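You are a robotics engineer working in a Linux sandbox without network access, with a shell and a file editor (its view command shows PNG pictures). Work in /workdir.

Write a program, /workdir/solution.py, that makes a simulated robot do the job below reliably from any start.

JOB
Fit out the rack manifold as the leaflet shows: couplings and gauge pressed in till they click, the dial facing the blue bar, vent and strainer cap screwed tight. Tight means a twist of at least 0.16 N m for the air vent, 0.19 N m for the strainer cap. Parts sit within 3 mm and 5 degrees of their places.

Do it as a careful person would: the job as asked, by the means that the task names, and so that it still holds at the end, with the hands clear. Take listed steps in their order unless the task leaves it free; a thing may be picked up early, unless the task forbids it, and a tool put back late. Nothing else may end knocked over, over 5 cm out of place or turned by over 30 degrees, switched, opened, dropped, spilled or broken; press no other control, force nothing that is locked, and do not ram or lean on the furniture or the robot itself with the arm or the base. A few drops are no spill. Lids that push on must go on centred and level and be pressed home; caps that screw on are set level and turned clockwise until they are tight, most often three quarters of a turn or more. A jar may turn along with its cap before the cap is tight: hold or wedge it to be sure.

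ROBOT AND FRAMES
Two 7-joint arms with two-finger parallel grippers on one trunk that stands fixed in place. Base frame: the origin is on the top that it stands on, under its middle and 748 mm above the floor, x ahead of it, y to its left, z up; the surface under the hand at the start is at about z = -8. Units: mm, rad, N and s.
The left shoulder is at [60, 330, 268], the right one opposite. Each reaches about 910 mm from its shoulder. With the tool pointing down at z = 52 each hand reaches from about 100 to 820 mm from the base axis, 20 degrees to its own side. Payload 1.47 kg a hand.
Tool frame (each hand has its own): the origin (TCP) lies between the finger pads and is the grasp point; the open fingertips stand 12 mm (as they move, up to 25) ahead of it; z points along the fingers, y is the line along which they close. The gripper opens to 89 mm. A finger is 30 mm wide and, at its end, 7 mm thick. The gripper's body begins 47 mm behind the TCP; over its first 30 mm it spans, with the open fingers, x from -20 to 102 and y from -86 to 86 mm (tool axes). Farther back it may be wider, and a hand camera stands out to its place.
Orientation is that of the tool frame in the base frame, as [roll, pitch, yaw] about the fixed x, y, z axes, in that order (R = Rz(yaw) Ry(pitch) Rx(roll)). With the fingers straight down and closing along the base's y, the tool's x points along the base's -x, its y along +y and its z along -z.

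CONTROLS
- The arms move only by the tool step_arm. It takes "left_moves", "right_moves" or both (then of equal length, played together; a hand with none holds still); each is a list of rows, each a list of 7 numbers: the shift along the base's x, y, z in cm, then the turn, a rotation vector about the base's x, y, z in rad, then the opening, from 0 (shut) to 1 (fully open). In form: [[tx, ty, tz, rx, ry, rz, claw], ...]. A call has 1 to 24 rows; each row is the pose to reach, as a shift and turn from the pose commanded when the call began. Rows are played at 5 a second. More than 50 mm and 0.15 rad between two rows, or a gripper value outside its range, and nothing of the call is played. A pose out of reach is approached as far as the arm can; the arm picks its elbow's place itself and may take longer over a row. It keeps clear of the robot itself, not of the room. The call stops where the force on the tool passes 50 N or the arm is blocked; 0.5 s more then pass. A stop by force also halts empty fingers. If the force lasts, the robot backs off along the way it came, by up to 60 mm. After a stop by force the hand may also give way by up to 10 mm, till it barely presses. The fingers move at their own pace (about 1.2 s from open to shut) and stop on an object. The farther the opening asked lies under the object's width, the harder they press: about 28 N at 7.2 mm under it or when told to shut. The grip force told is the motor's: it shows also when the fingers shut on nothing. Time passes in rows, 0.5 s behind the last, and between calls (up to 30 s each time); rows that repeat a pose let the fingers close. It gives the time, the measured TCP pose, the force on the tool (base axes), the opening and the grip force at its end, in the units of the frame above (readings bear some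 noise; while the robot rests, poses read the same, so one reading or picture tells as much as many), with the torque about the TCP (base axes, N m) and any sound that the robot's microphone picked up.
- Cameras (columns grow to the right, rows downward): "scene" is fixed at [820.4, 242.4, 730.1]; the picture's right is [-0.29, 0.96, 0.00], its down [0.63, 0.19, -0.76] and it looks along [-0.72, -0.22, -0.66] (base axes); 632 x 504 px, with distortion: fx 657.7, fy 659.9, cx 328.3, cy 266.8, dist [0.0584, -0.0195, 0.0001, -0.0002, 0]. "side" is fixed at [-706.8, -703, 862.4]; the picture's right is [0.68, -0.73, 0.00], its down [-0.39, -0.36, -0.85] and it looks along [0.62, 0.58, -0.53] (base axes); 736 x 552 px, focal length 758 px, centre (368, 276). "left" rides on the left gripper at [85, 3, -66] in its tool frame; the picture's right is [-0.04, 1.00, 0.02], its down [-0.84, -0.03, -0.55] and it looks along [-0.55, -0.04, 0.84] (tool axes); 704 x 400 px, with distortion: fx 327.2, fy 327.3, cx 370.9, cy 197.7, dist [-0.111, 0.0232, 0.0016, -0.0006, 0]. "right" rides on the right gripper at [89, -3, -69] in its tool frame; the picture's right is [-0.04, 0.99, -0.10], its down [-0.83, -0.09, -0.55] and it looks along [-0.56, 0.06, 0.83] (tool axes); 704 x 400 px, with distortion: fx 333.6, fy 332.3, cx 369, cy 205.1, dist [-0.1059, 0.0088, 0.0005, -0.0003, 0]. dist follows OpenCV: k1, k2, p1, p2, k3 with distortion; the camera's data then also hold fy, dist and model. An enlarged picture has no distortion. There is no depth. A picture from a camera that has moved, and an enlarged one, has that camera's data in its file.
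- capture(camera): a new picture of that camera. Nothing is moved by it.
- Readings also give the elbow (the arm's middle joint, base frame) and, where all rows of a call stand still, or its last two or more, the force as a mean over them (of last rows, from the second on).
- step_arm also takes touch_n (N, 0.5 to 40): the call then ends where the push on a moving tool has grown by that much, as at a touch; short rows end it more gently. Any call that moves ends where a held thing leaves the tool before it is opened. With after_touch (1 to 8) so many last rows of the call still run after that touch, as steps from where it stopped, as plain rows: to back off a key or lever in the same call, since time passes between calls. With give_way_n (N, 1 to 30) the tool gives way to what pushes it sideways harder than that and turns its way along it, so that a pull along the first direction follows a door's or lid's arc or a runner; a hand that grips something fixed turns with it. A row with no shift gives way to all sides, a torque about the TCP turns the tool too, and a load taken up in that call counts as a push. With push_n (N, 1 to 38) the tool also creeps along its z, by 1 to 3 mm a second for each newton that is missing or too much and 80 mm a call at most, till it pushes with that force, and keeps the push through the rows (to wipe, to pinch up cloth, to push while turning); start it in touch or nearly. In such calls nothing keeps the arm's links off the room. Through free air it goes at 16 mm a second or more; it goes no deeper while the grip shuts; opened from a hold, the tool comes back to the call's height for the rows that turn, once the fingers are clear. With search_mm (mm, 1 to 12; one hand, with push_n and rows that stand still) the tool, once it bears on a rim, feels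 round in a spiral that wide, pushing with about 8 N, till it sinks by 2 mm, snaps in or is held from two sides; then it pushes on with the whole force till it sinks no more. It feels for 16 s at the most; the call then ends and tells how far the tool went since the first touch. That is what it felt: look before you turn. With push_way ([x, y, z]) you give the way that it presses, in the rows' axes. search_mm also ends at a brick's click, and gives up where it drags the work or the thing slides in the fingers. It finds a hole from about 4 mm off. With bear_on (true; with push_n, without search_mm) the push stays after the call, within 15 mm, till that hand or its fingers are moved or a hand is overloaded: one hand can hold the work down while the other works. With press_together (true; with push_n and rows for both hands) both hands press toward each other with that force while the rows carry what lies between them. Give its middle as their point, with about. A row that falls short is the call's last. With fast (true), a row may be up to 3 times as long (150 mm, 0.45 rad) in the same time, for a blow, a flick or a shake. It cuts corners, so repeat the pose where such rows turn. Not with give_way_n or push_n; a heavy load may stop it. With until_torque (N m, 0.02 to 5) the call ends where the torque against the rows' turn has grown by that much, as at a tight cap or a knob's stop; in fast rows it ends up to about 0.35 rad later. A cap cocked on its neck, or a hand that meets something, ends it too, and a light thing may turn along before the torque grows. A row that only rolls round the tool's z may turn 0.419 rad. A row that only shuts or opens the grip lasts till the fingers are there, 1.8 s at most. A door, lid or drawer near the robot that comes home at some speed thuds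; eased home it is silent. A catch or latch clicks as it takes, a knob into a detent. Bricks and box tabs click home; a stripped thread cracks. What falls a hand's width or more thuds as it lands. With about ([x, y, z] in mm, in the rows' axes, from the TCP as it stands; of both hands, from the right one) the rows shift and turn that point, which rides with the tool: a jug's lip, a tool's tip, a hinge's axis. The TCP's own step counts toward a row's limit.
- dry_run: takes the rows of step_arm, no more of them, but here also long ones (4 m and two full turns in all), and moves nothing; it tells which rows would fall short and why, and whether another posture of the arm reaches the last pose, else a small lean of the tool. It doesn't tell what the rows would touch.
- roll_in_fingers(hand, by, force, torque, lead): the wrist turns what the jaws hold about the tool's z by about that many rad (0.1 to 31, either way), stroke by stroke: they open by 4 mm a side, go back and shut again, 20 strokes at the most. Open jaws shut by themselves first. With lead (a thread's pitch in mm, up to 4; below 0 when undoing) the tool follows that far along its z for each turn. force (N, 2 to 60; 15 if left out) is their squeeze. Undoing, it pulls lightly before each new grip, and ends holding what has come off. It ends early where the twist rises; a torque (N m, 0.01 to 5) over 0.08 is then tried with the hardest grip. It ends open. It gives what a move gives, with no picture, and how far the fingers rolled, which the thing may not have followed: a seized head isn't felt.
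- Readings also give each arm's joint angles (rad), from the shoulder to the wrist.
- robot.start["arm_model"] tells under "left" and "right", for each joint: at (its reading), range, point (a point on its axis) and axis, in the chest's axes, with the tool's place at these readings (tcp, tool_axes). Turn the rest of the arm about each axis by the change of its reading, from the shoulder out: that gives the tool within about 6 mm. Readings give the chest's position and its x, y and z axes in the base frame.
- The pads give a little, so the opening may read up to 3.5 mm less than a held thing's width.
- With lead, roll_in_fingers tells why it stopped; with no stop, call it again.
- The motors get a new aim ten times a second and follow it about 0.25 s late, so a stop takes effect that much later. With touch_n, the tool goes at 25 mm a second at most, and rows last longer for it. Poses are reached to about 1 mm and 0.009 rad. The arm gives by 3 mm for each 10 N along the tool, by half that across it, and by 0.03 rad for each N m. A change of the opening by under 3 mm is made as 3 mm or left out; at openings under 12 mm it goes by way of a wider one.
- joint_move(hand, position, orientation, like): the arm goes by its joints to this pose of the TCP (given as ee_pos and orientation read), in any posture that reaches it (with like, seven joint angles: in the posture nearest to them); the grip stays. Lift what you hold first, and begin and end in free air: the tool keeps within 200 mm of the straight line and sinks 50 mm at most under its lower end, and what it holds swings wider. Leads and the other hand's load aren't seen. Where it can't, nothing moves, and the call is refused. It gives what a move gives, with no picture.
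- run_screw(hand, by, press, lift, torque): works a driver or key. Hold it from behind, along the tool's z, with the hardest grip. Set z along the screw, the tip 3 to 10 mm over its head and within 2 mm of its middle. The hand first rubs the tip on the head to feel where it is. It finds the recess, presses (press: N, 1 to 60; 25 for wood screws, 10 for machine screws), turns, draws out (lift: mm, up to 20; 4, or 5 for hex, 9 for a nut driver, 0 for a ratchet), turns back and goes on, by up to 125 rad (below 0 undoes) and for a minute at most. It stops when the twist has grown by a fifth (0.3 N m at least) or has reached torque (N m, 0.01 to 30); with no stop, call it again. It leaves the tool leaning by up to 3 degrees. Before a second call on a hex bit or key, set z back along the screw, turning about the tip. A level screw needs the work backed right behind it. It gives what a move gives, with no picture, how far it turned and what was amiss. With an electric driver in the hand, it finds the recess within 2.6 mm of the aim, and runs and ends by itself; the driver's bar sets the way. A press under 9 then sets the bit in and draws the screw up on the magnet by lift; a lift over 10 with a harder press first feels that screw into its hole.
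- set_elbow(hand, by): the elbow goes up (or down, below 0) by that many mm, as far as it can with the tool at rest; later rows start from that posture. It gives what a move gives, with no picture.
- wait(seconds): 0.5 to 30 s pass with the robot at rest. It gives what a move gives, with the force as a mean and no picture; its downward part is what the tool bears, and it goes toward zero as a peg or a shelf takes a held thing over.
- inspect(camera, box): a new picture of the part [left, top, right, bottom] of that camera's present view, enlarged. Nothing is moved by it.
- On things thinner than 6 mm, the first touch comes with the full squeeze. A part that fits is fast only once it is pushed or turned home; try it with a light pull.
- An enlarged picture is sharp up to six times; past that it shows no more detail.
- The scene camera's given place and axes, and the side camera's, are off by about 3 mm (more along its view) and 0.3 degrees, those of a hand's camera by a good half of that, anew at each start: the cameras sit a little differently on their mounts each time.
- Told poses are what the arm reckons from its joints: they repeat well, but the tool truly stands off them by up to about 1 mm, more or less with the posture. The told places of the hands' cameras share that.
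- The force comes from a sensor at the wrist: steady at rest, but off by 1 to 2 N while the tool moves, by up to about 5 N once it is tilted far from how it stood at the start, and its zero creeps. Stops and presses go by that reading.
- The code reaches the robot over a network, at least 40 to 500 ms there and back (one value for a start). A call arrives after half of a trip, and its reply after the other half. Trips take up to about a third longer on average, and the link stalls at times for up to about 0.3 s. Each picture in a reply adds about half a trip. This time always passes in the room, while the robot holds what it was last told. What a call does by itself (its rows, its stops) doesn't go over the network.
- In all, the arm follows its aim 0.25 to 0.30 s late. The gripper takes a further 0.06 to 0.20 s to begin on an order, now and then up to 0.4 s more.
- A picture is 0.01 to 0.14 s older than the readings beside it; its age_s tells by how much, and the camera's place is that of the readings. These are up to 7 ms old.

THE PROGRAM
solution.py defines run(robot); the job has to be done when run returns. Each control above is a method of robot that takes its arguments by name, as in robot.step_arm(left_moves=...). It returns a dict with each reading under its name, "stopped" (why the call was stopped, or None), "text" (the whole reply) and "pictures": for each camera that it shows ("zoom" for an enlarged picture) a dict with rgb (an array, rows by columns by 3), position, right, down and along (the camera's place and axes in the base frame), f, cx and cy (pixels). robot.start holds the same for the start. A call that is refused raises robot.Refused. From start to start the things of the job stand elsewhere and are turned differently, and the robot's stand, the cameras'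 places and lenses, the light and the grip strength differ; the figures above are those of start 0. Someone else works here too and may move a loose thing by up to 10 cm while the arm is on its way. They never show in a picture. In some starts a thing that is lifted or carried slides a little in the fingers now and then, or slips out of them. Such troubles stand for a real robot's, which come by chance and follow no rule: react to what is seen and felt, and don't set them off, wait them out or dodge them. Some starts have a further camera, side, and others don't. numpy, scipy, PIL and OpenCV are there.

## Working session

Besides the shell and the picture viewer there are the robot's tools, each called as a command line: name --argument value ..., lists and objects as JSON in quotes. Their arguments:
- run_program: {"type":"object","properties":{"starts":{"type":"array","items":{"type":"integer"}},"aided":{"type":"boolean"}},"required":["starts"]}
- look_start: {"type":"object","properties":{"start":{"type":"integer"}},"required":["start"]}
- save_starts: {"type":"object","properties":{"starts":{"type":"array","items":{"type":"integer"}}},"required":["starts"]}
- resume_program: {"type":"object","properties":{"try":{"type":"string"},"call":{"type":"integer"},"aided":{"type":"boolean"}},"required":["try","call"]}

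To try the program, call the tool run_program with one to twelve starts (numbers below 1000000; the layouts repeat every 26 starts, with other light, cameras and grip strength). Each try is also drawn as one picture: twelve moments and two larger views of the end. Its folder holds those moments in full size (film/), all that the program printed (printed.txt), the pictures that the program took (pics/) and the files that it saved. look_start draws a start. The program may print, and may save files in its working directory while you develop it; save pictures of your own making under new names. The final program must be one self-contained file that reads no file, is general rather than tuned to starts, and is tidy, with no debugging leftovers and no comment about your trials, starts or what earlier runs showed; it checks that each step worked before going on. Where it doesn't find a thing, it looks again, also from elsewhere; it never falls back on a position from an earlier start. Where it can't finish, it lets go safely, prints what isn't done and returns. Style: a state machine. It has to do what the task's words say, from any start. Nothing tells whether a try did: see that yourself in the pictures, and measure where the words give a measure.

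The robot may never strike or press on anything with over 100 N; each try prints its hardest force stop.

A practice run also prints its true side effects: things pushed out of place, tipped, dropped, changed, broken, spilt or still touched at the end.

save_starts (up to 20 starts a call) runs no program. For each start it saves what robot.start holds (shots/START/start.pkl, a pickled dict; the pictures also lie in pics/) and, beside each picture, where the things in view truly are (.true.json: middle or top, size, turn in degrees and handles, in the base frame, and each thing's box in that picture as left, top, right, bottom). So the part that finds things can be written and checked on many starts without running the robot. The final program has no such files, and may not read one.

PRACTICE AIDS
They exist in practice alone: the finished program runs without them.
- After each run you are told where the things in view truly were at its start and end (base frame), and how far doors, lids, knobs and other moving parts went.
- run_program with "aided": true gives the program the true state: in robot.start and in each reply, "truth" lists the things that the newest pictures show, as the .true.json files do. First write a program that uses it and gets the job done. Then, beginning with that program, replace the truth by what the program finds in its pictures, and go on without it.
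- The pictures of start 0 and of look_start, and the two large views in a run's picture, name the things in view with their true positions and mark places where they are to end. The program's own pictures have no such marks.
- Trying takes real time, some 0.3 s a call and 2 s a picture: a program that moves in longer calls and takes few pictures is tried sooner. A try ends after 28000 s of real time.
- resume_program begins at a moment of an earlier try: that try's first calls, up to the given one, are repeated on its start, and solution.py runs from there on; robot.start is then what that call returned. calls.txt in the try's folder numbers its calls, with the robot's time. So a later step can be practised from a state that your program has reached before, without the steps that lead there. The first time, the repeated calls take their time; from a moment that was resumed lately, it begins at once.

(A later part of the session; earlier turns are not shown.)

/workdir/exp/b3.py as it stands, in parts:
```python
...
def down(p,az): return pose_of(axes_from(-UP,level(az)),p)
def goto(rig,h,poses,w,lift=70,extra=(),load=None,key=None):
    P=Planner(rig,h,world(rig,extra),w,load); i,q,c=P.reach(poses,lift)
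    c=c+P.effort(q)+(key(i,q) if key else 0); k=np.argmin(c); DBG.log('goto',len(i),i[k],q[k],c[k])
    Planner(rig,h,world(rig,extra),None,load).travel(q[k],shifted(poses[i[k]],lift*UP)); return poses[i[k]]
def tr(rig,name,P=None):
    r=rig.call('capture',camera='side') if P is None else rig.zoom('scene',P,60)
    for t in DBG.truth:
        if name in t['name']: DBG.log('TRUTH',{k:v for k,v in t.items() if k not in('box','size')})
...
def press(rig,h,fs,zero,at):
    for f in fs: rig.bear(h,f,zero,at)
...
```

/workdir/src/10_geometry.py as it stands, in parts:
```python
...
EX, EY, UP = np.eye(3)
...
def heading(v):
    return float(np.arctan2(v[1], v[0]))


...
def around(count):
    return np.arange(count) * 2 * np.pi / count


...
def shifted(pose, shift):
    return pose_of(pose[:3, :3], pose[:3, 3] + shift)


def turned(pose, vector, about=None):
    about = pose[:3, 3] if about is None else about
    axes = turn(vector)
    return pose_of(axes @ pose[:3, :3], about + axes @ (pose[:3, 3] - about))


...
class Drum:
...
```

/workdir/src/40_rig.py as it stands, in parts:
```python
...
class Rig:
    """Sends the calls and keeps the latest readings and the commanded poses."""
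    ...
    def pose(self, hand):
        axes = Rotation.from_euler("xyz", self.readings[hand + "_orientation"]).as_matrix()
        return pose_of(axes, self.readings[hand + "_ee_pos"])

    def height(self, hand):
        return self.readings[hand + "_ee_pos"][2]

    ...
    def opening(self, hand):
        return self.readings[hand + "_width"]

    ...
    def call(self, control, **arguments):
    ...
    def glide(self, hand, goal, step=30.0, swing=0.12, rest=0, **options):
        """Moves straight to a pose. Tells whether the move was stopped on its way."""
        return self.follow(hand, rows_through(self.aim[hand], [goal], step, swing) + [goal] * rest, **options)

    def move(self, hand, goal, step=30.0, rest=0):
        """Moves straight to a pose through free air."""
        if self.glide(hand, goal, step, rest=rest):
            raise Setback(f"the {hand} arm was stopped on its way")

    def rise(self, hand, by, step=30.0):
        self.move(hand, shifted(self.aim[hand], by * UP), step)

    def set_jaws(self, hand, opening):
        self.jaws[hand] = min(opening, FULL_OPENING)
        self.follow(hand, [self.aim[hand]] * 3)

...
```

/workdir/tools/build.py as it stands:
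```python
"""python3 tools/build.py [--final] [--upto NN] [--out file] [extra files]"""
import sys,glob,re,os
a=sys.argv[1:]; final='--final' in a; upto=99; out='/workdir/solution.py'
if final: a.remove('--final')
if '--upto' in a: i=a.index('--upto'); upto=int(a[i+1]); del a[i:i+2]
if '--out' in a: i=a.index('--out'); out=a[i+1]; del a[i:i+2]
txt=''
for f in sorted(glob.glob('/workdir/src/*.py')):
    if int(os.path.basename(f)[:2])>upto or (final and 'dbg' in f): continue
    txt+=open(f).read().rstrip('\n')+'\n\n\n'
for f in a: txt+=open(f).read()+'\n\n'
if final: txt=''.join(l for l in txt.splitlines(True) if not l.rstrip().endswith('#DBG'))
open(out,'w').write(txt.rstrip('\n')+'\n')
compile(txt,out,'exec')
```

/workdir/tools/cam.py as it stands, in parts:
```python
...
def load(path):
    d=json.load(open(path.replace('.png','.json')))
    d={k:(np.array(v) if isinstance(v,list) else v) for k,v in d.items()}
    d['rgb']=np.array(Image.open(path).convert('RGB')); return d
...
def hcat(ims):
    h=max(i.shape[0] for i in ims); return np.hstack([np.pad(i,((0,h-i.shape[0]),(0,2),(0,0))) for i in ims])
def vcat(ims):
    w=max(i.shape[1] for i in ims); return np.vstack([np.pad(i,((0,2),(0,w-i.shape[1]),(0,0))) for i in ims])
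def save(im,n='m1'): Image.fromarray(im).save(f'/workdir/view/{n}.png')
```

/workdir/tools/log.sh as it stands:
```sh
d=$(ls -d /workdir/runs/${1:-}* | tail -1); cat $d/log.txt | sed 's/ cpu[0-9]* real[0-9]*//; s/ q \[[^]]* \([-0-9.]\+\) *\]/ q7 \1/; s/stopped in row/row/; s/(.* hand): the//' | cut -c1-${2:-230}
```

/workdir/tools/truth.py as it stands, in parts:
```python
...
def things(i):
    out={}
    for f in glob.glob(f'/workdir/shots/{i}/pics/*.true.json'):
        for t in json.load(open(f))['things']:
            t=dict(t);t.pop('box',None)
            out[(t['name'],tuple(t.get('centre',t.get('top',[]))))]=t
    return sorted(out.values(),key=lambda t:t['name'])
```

```bash
cd /workdir && sh tools/log.sh "" 260 | grep -v "joint.*q7 [-0-9.]* *$"; ls $(ls -d runs/* | tail -1)/pics | grep png | tr '\n' ' '
```

```text
[2 195s]   . step_ l  [112.7, 760.8, 346.9] F [-0.6, -0.1, 0.2] T [0.02, -0.08, 0.01] w 40.0 0.0 q7 -1.  
[2 195s] goto 136 23 [ 1.31  0.42  0.    1.72 -0.    1.    1.05] 0.41
[6 205s]   . step_ l {'touch_n': 4} [206.6, -225.9, 98.2] F [-0.1, 0.0, 0.7] T [0.0, 0.0, 0.01] w 40.0 0.1 q7 1.08  
[7 206s]   . step_ l  [206.5, -226.1, 98.4] F [-0.3, -1.1, 0.9] T [0.0, -0.02, 0.02] w 26.4 28.2 q7 1.08  
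[8 206s] TRUTH {'name': 'air vent', 'centre': [206.0, -226.0, 76.0], 'yaw': 136.0, 'tilt': 0, 'foot_top_z': [50.0, 101.0]}
[9 271s]   . roll_ l {'by': 25, 'force': 20, 'torque': 0.25, 'lead': 1} [206.4, -227.6, 94.9] F [-0.2, 0.0, 0.4] T [0.0, -0.01, 0.01] w 39.7 0.1 q7 -2.87  {'fingers rolled': 20.071, 'strokes': 7}
[10 271s] TRUTH {'name': 'air vent', 'centre': [206.0, -226.0, 72.0], 'yaw': 66.0, 'tilt': 0, 'foot_top_z': [46.0, 97.0]}
[11 273s]   . step_ l  [207.4, -227.2, 175.4] F [0.2, -0.1, 0.3] T [0.02, 0.03, 0.0] w 39.7 0.0 q7 -2.93  
[12 274s]   . step_ l  [206.9, -227.5, 174.9] F [-0.3, -0.1, 0.4] T [0.01, -0.03, 0.01] w 39.7 0.1 q7 -2.93  
[12 274s] goto 14 0 [ 1.19  0.35  0.    1.78 -0.    1.01  0.18] 0.25
[16 283s]   . step_ l {'touch_n': 4} [264.3, -187.8, 111.7] F [-0.2, -0.1, 0.4] T [0.01, -0.01, 0.01] w 39.7 0.0 q7 0.2  
[17 285s]   . step_ l  [264.4, -187.8, 111.7] F [0.1, 0.1, 0.6] T [0.01, -0.03, 0.01] w 21.1 28.3 q7 0.2  
[18 285s] TRUTH {'name': 'push-in gauge', 'centre': [264.0, -188.0, 82.0], 'yaw': -58.0, 'tilt': 0, 'foot_top_z': [43.0, 121.0]}
[19 286s]   . step_ l  [264.4, -187.8, 111.7] F [0.2, 0.2, 0.6] T [0.02, -0.03, 0.01] w 21.1 27.9 q7 0.2  
[20 288s]   . step_ l  [264.8, -187.8, 111.6] F [-0.4, -0.2, 4.6] T [-0.03, 0.03, 0.01] w 21.1 27.8 q7 0.2  
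[21 290s]   . step_ l  [264.8, -187.5, 111.5] F [-0.3, -0.3, 9.9] T [0.03, 0.06, 0.01] w 21.1 27.7 q7 0.2  
[22 291s]   . step_ l  [264.8, -187.4, 111.5] F [-0.3, -0.8, 14.7] T [0.01, 0.03, -0.01] w 21.1 27.9 q7 0.2  
[23 292s]   . step_ l  [265.0, -187.7, 111.5] F [0.5, 0.2, 20.1] T [0.06, -0.04, 0.01] w 21.1 27.5 q7 0.2  
[24 295s]   . step_ l  [265.2, -187.7, 111.7] F [-1.4, -0.2, 3.0] T [0.05, 0.02, 0.0] w 21.1 28.7 q7 0.2  
[25 297s]   . step_ l  [265.1, -187.9, 113.4] F [-0.9, 3.1, -1.2] T [0.21, 0.05, -0.01] w 21.1 27.8 q7 0.2  
[26 297s] TRUTH {'name': 'push-in gauge', 'centre': [264.0, -188.0, 84.0], 'yaw': -58.0, 'tilt': 0, 'foot_top_z': [45.0, 123.0]}
159_left.png 160_right.png 161_scene.png 170_side.png 173_side.png 181_zoom.png 190_zoom.png 
```

```bash
cd /workdir && cat > exp/e13.py <<'EOF'
def run(robot):
    rig=Rig(robot); X=[Drum([200,-157,60],[200,-157,95],22)]; h='left'; rig.jaws[h]=8
    Pg=np.array([264.7,-187.7,54.8]); X2=X+[Drum(Pg,Pg+UP*68,24)]; P=np.array([206.2,-225.6,54.8])
    G=down([264.4,-187.8,111.7],heading(rig.pose(h)[:3,0])); zero=np.array([.1,.1,.5])
    for off in (26,18,12,7,0):
        T=turned(G,UP*np.radians(-26.5+off))
        rig.move(h,shifted(rig.aim[h],UP*(125-rig.aim[h][2,3])),3); rig.move(h,shifted(T,UP*13.3),3,rest=2)
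        rig.glide(h,shifted(T,-UP*2),1,touch_n=3); press(rig,h,(5,5),zero,Pg); tr(rig,'gauge')
    press(rig,h,(10,15,20,25,30,35,20,0,-5),zero,Pg); tr(rig,'gauge',Pg)
    rig.glide(h,turned(rig.aim[h],UP*.05),rest=2); tr(rig,'gauge',Pg)
    rig.set_jaws(h,40); rig.rise(h,60)
    G=goto(rig,h,[down([*P[:2],54.8+18+24],a) for a in around(24)],40,50,X2,key=lambda i,q:np.abs(q[:,6]-1))
    rig.glide(h,G,5,touch_n=4); rig.set_jaws(h,12); tr(rig,'vent')
    r=rig.call('roll_in_fingers',hand=h,by=25,force=20,torque=.25,lead=1); rig.aim[h]=rig.pose(h); rig.jaws[h]=rig.opening(h); tr(rig,'vent')
    rig.set_jaws(h,0)
    for k in range(8): rig.glide(h,turned(rig.aim[h],-UP*.008*(1+k//4*3)),rest=2)
    tr(rig,'vent')
EOF
python3 tools/build.py exp/b3.py exp/e13.py; tail -1 runs/022_start0/calls.txt
```

```text
156 296.8 s inspect
```

resume_program --try "022_start0" --call 156 --aided true

```text
start 0: the program ran to its end; ended at 399 s after 64 calls; force stops 0; side effects: mf vent is still touched; picture: runs/023_start0/film.png
truly, at the start (base frame, mm): mesh strainer middle [165.0, -204.0, 16.0], turned 114.0 degrees; blue port coupling middle [120.0, 71.0, 3.0], turned 153.0 degrees; blue port coupling middle [263.0, 164.0, 3.0], turned 79.0 degrees; blue port coupling middle [106.0, -14.0, 3.0], turned 46.0 degrees; red port coupling middle [318.0, 253.0, 3.0], turned 46.0 degrees; red port coupling middle [269.0, 379.0, 3.0], turned 96.0 degrees; red port coupling middle [39.0, 236.0, 3.0], turned 109.0 degrees; strainer cap middle [97.0, -213.0, 4.0], turned -113.0 degrees; air vent middle [200.0, -343.0, 5.0], turned -55.0 degrees; push-in gauge middle [62.0, -134.0, 2.0], turned -7.0 degrees; manifold leaflet middle [481.0, -8.0, 128.0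], turned -95.0 degrees; thread tape roll middle [577.0, 299.0, -1.0], turned -106.0 degrees
truly, at the end (base frame, mm): blue port coupling middle [120.0, 71.0, 3.0], turned 153.0 degrees; blue port coupling middle [263.0, 164.0, 3.0], turned 79.0 degrees; blue port coupling middle [106.0, -14.0, 3.0], turned 46.0 degrees; red port coupling middle [318.0, 253.0, 3.0], turned 46.0 degrees; red port coupling middle [269.0, 379.0, 3.0], turned 96.0 degrees; red port coupling middle [39.0, 236.0, 3.0], turned 109.0 degrees; strainer cap middle [200.0, -157.0, 85.0], turned 67.0 degrees; air vent middle [206.0, -226.0, 71.0], turned -170.0 degrees; push-in gauge middle [263.0, -181.0, 88.0], turned -82.0 degrees; manifold leaflet middle [481.0, -8.0, 128.0], turned -95.0 degrees
```

```bash
cd /workdir && sh tools/log.sh "" 220 | grep -v "joint.*q7 [-0-9.]* *$" | sed 's/force on the tool changed.*/TOUCH/; s/ w [0-9. ]*q7 [-0-9.]*//'
```

```text
[1 299s]   . step_ l  [265.5, -189.0, 126.7] F [-0.2, -0.2, -0.4] T [0.03, -0.02, 0.01]  
[2 300s]   . step_ l  [264.5, -189.6, 127.4] F [-0.1, -0.4, -0.2] T [0.06, -0.01, 0.01]  
[3 303s]   . step_ l {'touch_n': 3} [264.3, -189.5, 123.3] F [-0.5, -0.2, 0.6] T [0.05, -0.05, 0.0] row 7  TOUCH
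[4 304s]   . step_ l  [264.2, -189.2, 123.2] F [-0.5, 0.0, 4.6] T [0.0, -0.04, 0.01]  
[5 306s]   . step_ l  [264.0, -189.0, 123.2] F [0.9, -0.9, 5.2] T [-0.08, -0.09, 0.02]  
[6 306s] TRUTH {'name': 'push-in gauge', 'centre': [264.0, -190.0, 94.0], 'yaw': -59.0, 'tilt': 1, 'foot_top_z': [54.0, 133.0]}
[7 307s]   . step_ l  [262.4, -187.5, 124.1] F [-0.4, -0.1, -0.6] T [0.02, -0.05, 0.01]  
[8 309s]   . step_ l  [264.9, -187.4, 124.8] F [-0.5, -0.3, -0.5] T [0.04, -0.07, 0.0]  
[9 312s]   . step_ l {'touch_n': 3} [264.8, -187.6, 111.7] F [-0.5, -0.3, 0.7] T [0.08, -0.06, 0.0] row 16  TOUCH
[10 314s]   . step_ l  [264.5, -187.4, 111.6] F [0.3, 0.1, 4.8] T [0.16, -0.1, 0.0]  
[11 315s]   . step_ l  [264.5, -187.2, 111.6] F [-0.3, -0.8, 5.8] T [0.04, -0.06, 0.02]  
[12 315s] TRUTH {'name': 'push-in gauge', 'centre': [264.0, -188.0, 82.0], 'yaw': -67.0, 'tilt': 0, 'foot_top_z': [43.0, 121.0]}
[13 317s]   . step_ l  [263.8, -185.6, 124.9] F [-0.4, -0.1, -0.3] T [0.02, -0.06, 0.0]  
[14 319s]   . step_ l  [264.8, -187.9, 124.4] F [-0.4, -0.4, -0.3] T [0.07, -0.04, 0.01]  
[15 322s]   . step_ l {'touch_n': 3} [264.6, -187.5, 111.5] F [-0.2, -0.4, 0.7] T [0.05, -0.01, 0.0] row 16  TOUCH
[16 324s]   . step_ l  [264.4, -187.5, 111.4] F [0.8, 0.0, 4.8] T [0.1, -0.04, 0.0]  
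[17 325s]   . step_ l  [264.5, -187.6, 111.4] F [-0.2, -0.3, 5.0] T [0.1, 0.0, 0.01]  
[18 325s] TRUTH {'name': 'push-in gauge', 'centre': [264.0, -188.0, 82.0], 'yaw': -73.0, 'tilt': 0, 'foot_top_z': [43.0, 121.0]}
[19 327s]   . step_ l  [264.2, -185.8, 125.3] F [-0.2, -0.3, -0.5] T [0.04, -0.02, 0.0]  
[20 329s]   . step_ l  [264.5, -188.2, 124.7] F [-0.3, -0.2, -0.3] T [0.03, -0.03, 0.01]  
[21 331s]   . step_ l {'touch_n': 3} [264.7, -187.5, 121.4] F [0.1, 0.3, 0.2] T [0.08, -0.04, 0.01] row 7  TOUCH
[22 332s]   . step_ l  [264.4, -186.3, 118.1] F [1.8, -1.9, -0.6] T [-0.04, -0.14, 0.03]  
[23 334s]   . step_ l  [264.6, -186.2, 114.7] F [1.6, -2.3, 0.9] T [-0.08, -0.13, 0.01]  
[24 334s] TRUTH {'name': 'push-in gauge', 'centre': [264.0, -187.0, 85.0], 'yaw': -78.0, 'tilt': 1, 'foot_top_z': [46.0, 125.0]}
[25 336s]   . step_ l  [263.8, -184.8, 124.6] F [-0.3, -0.2, -0.2] T [0.03, -0.03, 0.01]  
[26 337s]   . step_ l  [264.0, -188.2, 125.1] F [0.0, -0.4, -0.5] T [0.06, 0.01, 0.01]  
[27 339s]   . step_ l {'touch_n': 3} [264.0, -188.6, 123.1] F [-0.2, -0.3, 0.8] T [0.04, -0.03, 0.01] row 6  TOUCH
[28 340s]   . step_ l  [263.9, -188.3, 123.1] F [-0.5, -0.1, 5.0] T [0.02, -0.04, 0.01]  
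[29 341s]   . step_ l  [264.1, -188.4, 123.1] F [0.9, -0.1, 4.7] T [0.04, -0.1, 0.03]  
[30 341s] TRUTH {'name': 'push-in gauge', 'centre': [263.0, -189.0, 94.0], 'yaw': -85.0, 'tilt': 1, 'foot_top_z': [54.0, 133.0]}
[31 343s]   . step_ l  [263.8, -188.1, 123.1] F [0.7, -0.6, 9.6] T [-0.03, -0.07, 0.02]  
[32 345s]   . step_ l  [264.1, -188.1, 123.1] F [-0.7, 0.6, 15.5] T [-0.01, 0.05, 0.01]  
[33 346s]   . step_ l  [263.9, -188.0, 123.0] F [0.4, 0.0, 20.3] T [-0.07, 0.0, 0.01]  
[34 348s]   . step_ l  [263.9, -187.9, 123.0] F [-0.1, 1.6, 26.1] T [-0.02, 0.03, 0.01]  
[35 349s]   . step_ l  [264.0, -185.2, 120.5] F [-0.4, 3.4, 28.5] T [-0.04, 0.09, 0.0]  
[36 351s]   . step_ l  [264.2, -179.8, 106.6] F [3.1, -1.4, 17.5] T [0.07, -0.14, 0.06]  
[37 352s]   . step_ l  [264.2, -179.8, 106.6] F [0.4, -0.7, 19.6] T [0.1, 0.0, 0.02]  
[38 355s]   . step_ l  [264.3, -179.7, 106.6] F [0.8, 2.0, 2.0] T [0.31, -0.14, -0.02]  
[39 356s]   . step_ l  [264.4, -180.0, 108.6] F [-0.6, 2.8, -1.2] T [0.22, -0.05, 0.01]  
[40 356s] TRUTH {'name': 'push-in gauge', 'centre': [264.0, -181.0, 89.0], 'yaw': -85.0, 'tilt': 12, 'foot_top_z': [47.0, 132.0]}
[41 358s]   . step_ l  [264.0, -179.9, 108.7] F [-1.5, 5.3, 0.1] T [0.25, 0.04, 0.0]  
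[42 358s] TRUTH {'name': 'push-in gauge', 'centre': [264.0, -181.0, 89.0], 'yaw': -81.0, 'tilt': 12, 'foot_top_z': [47.0, 132.0]}
[43 360s]   . step_ l  [264.0, -180.2, 108.6] F [-0.2, -0.1, 0.3] T [0.01, -0.02, 0.01]  
[44 361s]   . step_ l  [265.7, -181.6, 170.0] F [-0.3, -0.3, 0.4] T [0.04, -0.04, 0.0]  
[44 361s] goto 140 23 [ 1.31  0.42  0.    1.72 -0.    1.    1.05] 0.14
[47 368s]   . step_ l {'touch_n': 4} [206.0, -225.9, 96.4] F [-0.2, -0.1, 0.4] T [0.01, -0.02, 0.02]  
[48 370s]   . step_ l  [205.9, -225.9, 96.7] F [-0.1, -0.5, 0.6] T [0.01, -0.01, 0.01]  
[49 370s] TRUTH {'name': 'air vent', 'centre': [206.0, -226.0, 72.0], 'yaw': 66.0, 'tilt': 0, 'foot_top_z': [46.0, 97.0]}
[50 386s]   . roll_ l {'by': 25, 'force': 20, 'torque': 0.25, 'lead': 1} [207.4, -226.3, 96.8] F [-0.3, -0.2, 0.1] T [0.02, -0.04, 0.01] the twist at the wrist rose to the torque asked for {'fingers r
[51 386s] TRUTH {'name': 'air vent', 'centre': [206.0, -226.0, 71.0], 'yaw': -163.0, 'tilt': 0, 'foot_top_z': [46.0, 97.0]}
[52 388s]   . step_ l  [207.4, -226.3, 96.8] F [-0.3, -0.1, 0.1] T [0.03, -0.05, 0.01]  
[53 390s]   . step_ l  [207.4, -226.3, 96.8] F [-0.5, -0.3, 0.1] T [0.04, -0.04, 0.23]  
[54 391s]   . step_ l  [207.4, -226.3, 96.8] F [-0.5, -0.3, 0.1] T [0.03, -0.05, 0.17]  
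[55 392s]   . step_ l  [207.4, -226.3, 96.8] F [-0.6, -0.4, 0.0] T [0.05, -0.05, 0.28]  
[56 393s]   . step_ l  [207.4, -226.3, 96.8] F [-0.6, -0.3, 0.3] T [0.03, -0.05, 0.31]  
[57 395s]   . step_ l  [207.4, -226.3, 96.8] F [-0.4, -0.4, 0.5] T [0.02, 0.0, 0.3]  
[58 396s]   . step_ l  [207.4, -226.3, 96.8] F [-0.5, -0.2, 0.5] T [0.02, -0.04, 0.3]  
[59 397s]   . step_ l  [207.4, -226.3, 96.8] F [-0.1, -0.1, 0.2] T [0.0, -0.01, 0.28]  
[60 399s]   . step_ l  [207.5, -226.4, 96.8] F [-0.1, -0.1, 0.3] T [-0.02, -0.03, 0.31]  
[61 399s] TRUTH {'name': 'air vent', 'centre': [206.0, -226.0, 71.0], 'yaw': -170.0, 'tilt': 0, 'foot_top_z': [46.0, 97.0]}
```

```bash
cd /workdir && rm -f view/*; python3 - <<'EOF'
import sys; sys.path.insert(0,'/workdir/tools')
from cam import *
d='/workdir/runs/'
L=lambda n,h: (lambda im: cv2.resize(im,None,fx=h/im.shape[0],fy=h/im.shape[0],interpolation=cv2.INTER_AREA))(load(d+n+'.png')['rgb'])
save(vcat([hcat([L(n,380) for n in('018_start0/pics/092_zoom','018_start0/pics/104_zoom','022_start0/pics/181_zoom')]),hcat([L(n,380) for n in('018_start0/pics/091_left','019_start0/pics/139_right')])]))
EOF
```

```text
(no output)
```

View /workdir/view/m1.png

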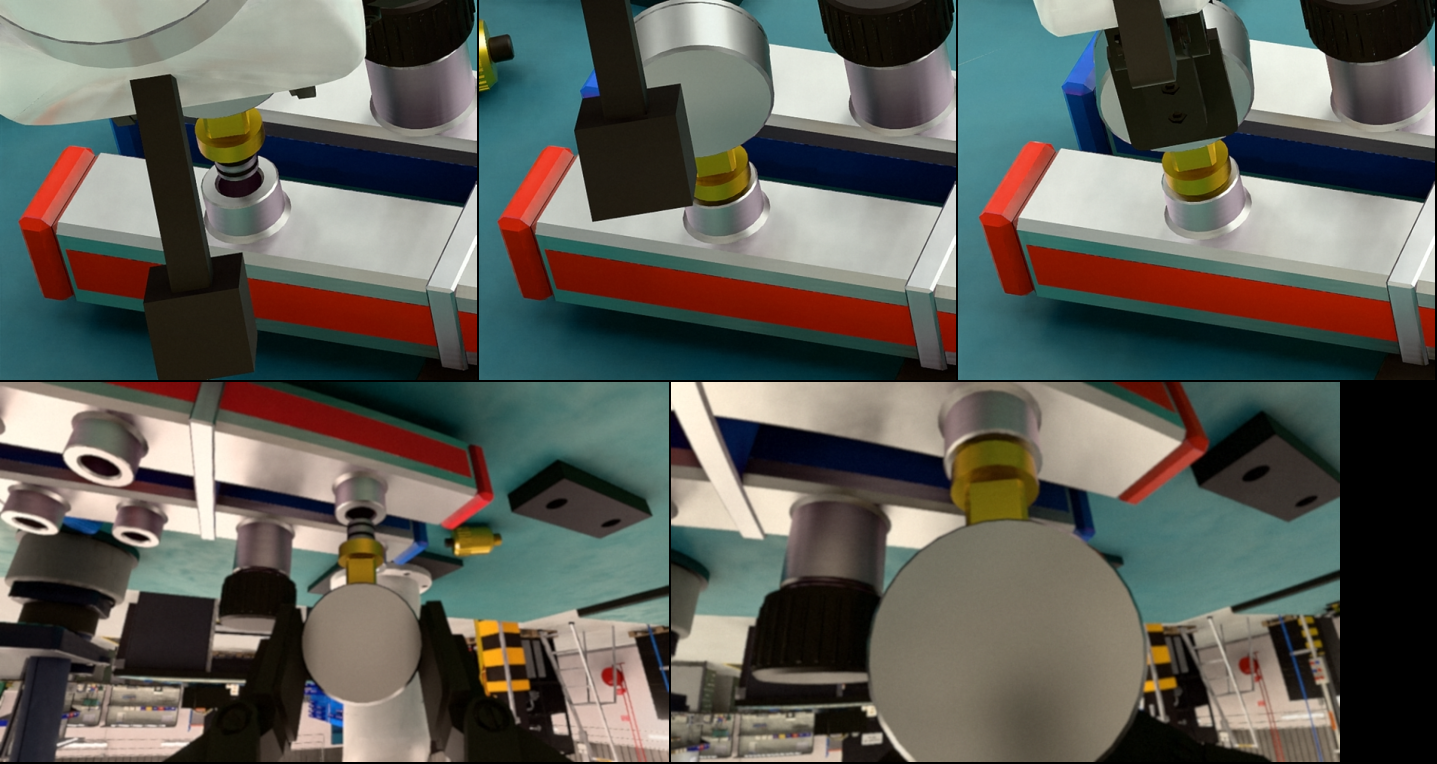

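```bash
cd /workdir && cat > exp/e13.py <<'EOF'
def run(robot):
    rig=Rig(robot); h='left'; rig.jaws[h]=8
    Pg=np.array([264.7,-187.7,54.8])
    G=down([264.5,-187.5,111.7],heading(rig.pose(h)[:3,0])); zero=np.array([.1,.1,.5])
    for off in (8,4,0,-4,-10,-25):
        T=turned(G,UP*np.radians(-26.5+off))
        rig.move(h,shifted(rig.aim[h],UP*(119-rig.aim[h][2,3])),3); rig.move(h,shifted(T,UP*7.5),3,rest=2)
        rig.glide(h,shifted(T,-UP*2),1,touch_n=3); press(rig,h,(5,),zero,Pg); tr(rig,'gauge')
        if rig.height(h)>114:
            press(rig,h,(5,10,15,20,25,30,35,20,0,-5),zero,Pg); tr(rig,'gauge',Pg)
            rig.glide(h,turned(rig.aim[h],UP*.05),rest=2); tr(rig,'gauge',Pg); break
EOF
python3 tools/build.py exp/b3.py exp/e13.py
```

```text
(no output)
```

resume_program --try "022_start0" --call 156 --aided true

```text
start 0: the program ran to its end; ended at 322 s after 21 calls; force stops 0; side effects: mf gauge is still touched; picture: runs/024_start0/film.png
truly, at the start (base frame, mm): mesh strainer middle [165.0, -204.0, 16.0], turned 114.0 degrees; blue port coupling middle [120.0, 71.0, 3.0], turned 153.0 degrees; blue port coupling middle [263.0, 164.0, 3.0], turned 79.0 degrees; blue port coupling middle [106.0, -14.0, 3.0], turned 46.0 degrees; red port coupling middle [318.0, 253.0, 3.0], turned 46.0 degrees; red port coupling middle [269.0, 379.0, 3.0], turned 96.0 degrees; red port coupling middle [39.0, 236.0, 3.0], turned 109.0 degrees; strainer cap middle [97.0, -213.0, 4.0], turned -113.0 degrees; air vent middle [200.0, -343.0, 5.0], turned -55.0 degrees; push-in gauge middle [62.0, -134.0, 2.0], turned -7.0 degrees; manifold leaflet middle [481.0, -8.0, 128.0], turned -95.0 degrees; thread tape roll middle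 [577.0, 299.0, -1.0], turned -106.0 degrees
truly, at the end (base frame, mm): blue port coupling middle [120.0, 71.0, 3.0], turned 153.0 degrees; blue port coupling middle [263.0, 164.0, 3.0], turned 79.0 degrees; blue port coupling middle [106.0, -14.0, 3.0], turned 46.0 degrees; red port coupling middle [318.0, 253.0, 3.0], turned 46.0 degrees; red port coupling middle [269.0, 379.0, 3.0], turned 96.0 degrees; red port coupling middle [39.0, 236.0, 3.0], turned 109.0 degrees; strainer cap middle [200.0, -157.0, 85.0], turned 67.0 degrees; air vent middle [206.0, -226.0, 72.0], turned 66.0 degrees; push-in gauge middle [265.0, -188.0, 81.0], turned -76.0 degrees; manifold leaflet middle [481.0, -8.0, 128.0], turned -95.0 degrees
```

```bash
cd /workdir && sh tools/log.sh "" 220 | grep -v "joint.*q7 [-0-9.]* *$" | sed 's/force on the tool changed.*/TOUCH/; s/ w [0-9. ]*q7 [-0-9.]*//'
```

```text
[1 299s]   . step_ l  [265.0, -187.9, 118.7] F [-1.4, 3.1, -1.9] T [0.28, 0.07, -0.01]  
[2 300s]   . step_ l  [265.3, -187.7, 120.4] F [-0.6, 2.6, -1.1] T [0.25, -0.01, 0.0]  
[3 302s]   . step_ l {'touch_n': 3} [265.3, -187.4, 120.2] F [-0.9, 1.1, -0.2] T [0.12, 0.02, 0.01] row 3  TOUCH
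[4 304s]   . step_ l  [264.9, -187.1, 116.0] F [2.2, -1.0, 0.6] T [-0.02, -0.17, 0.01]  
[5 304s] TRUTH {'name': 'push-in gauge', 'centre': [264.0, -188.0, 86.0], 'yaw': -77.0, 'tilt': 0, 'foot_top_z': [47.0, 125.0]}
[6 305s]   . step_ l  [264.8, -186.8, 112.9] F [1.5, -2.5, 0.6] T [-0.08, -0.13, 0.01]  
[7 307s]   . step_ l  [264.7, -186.8, 111.7] F [1.4, -2.1, 6.9] T [-0.02, -0.1, 0.01]  
[8 309s]   . step_ l  [264.6, -186.9, 111.6] F [0.4, 0.0, 14.6] T [0.16, -0.05, 0.0]  
[9 310s]   . step_ l  [264.5, -186.9, 111.5] F [0.4, -0.6, 19.5] T [0.11, -0.01, 0.0]  
[10 312s]   . step_ l  [264.4, -187.1, 111.4] F [0.0, -0.3, 26.1] T [0.1, 0.0, 0.0]  
[11 313s]   . step_ l  [264.6, -187.1, 110.8] F [-0.5, 0.7, 30.0] T [0.07, -0.06, 0.01]  
[12 315s]   . step_ l  [264.8, -187.0, 108.2] F [1.7, -3.4, 29.2] T [-0.01, -0.01, 0.01]  {'heard': 'snap'}
[13 316s]   . step_ l  [264.8, -187.0, 108.1] F [1.0, -2.0, 20.1] T [0.11, 0.0, 0.05]  
[14 319s]   . step_ l  [264.8, -187.0, 108.1] F [-1.8, 2.2, 2.4] T [0.21, 0.01, 0.05]  
[15 320s]   . step_ l  [264.8, -187.0, 108.1] F [-0.9, 2.6, -5.9] T [0.11, 0.0, 0.01]  
[16 320s] TRUTH {'name': 'push-in gauge', 'centre': [265.0, -188.0, 81.0], 'yaw': -77.0, 'tilt': 0, 'foot_top_z': [42.0, 120.0]}
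[17 322s]   . step_ l  [264.8, -187.1, 108.1] F [0.1, 2.6, -8.7] T [0.12, -0.04, -0.97]  
[18 322s] TRUTH {'name': 'push-in gauge', 'centre': [265.0, -188.0, 81.0], 'yaw': -76.0, 'tilt': 0, 'foot_top_z': [42.0, 120.0]}
```

```bash
cd /workdir && rm -f view/*; cat > tools/plot.py <<'EOF'
import sys; sys.path.insert(0,'/workdir/tools')
from cam import *; from truth import things
ims=[]; k=.17
for i in range(26):
    T={}
    for j in (i,i+26,i+52,i+78):
        for t in things(j):
            if not any(u['name']==t['name'] and np.hypot(*(np.array(u['centre'])-t['centre'])[:2])<60 for u in T.values()): T[len(T)]=t
        break
    im=np.full((int(1250*k),int(1700*k),3),255,np.uint8); P=lambda x,y:(int((850-y)*k),int((1100-x)*k))
    for y,r in((330,64),(-330,64),(0,53)): cv2.circle(im,P(60 if y else 0,y),int(r*k),(150,150,150),-1)
    for t in T.values():
        x,y,_=t['centre']; n=t['name']; a=np.radians(t['yaw']); d=np.array([np.cos(a),np.sin(a)]); e=np.array([-d[1],d[0]])
        c={'blue':(0,0,255),'red ':(255,0,0),'air ':(200,160,0),'mesh':(0,180,0),'stra':(0,0,0),'push':(255,0,255)}.get(n[:4])
        if c: cv2.circle(im,P(x,y),3,c,-1)
        else: cv2.polylines(im,[np.array([P(*(np.array([x,y])+d*sx*t['size'][0]/2+e*sy*t['size'][1]/2)) for sx,sy in((1,1),(1,-1),(-1,-1),(-1,1))])],True,(120,80,40))
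    cv2.putText(im,f'{i} n={len(T)}',(2,12),0,.45,(0,0,0)); ims.append(im)
save(vcat([hcat(ims[r:r+6]) for r in range(0,26,6)]))
print(sorted({t['name'] for i in range(26) for t in things(i)}))
EOF
python3 tools/plot.py
```

```text
['air vent', 'blue port coupling', 'manifold leaflet', 'mesh strainer', 'parts carton', 'push-in gauge', 'red port coupling', 'strainer cap', 'thread tape roll']
```

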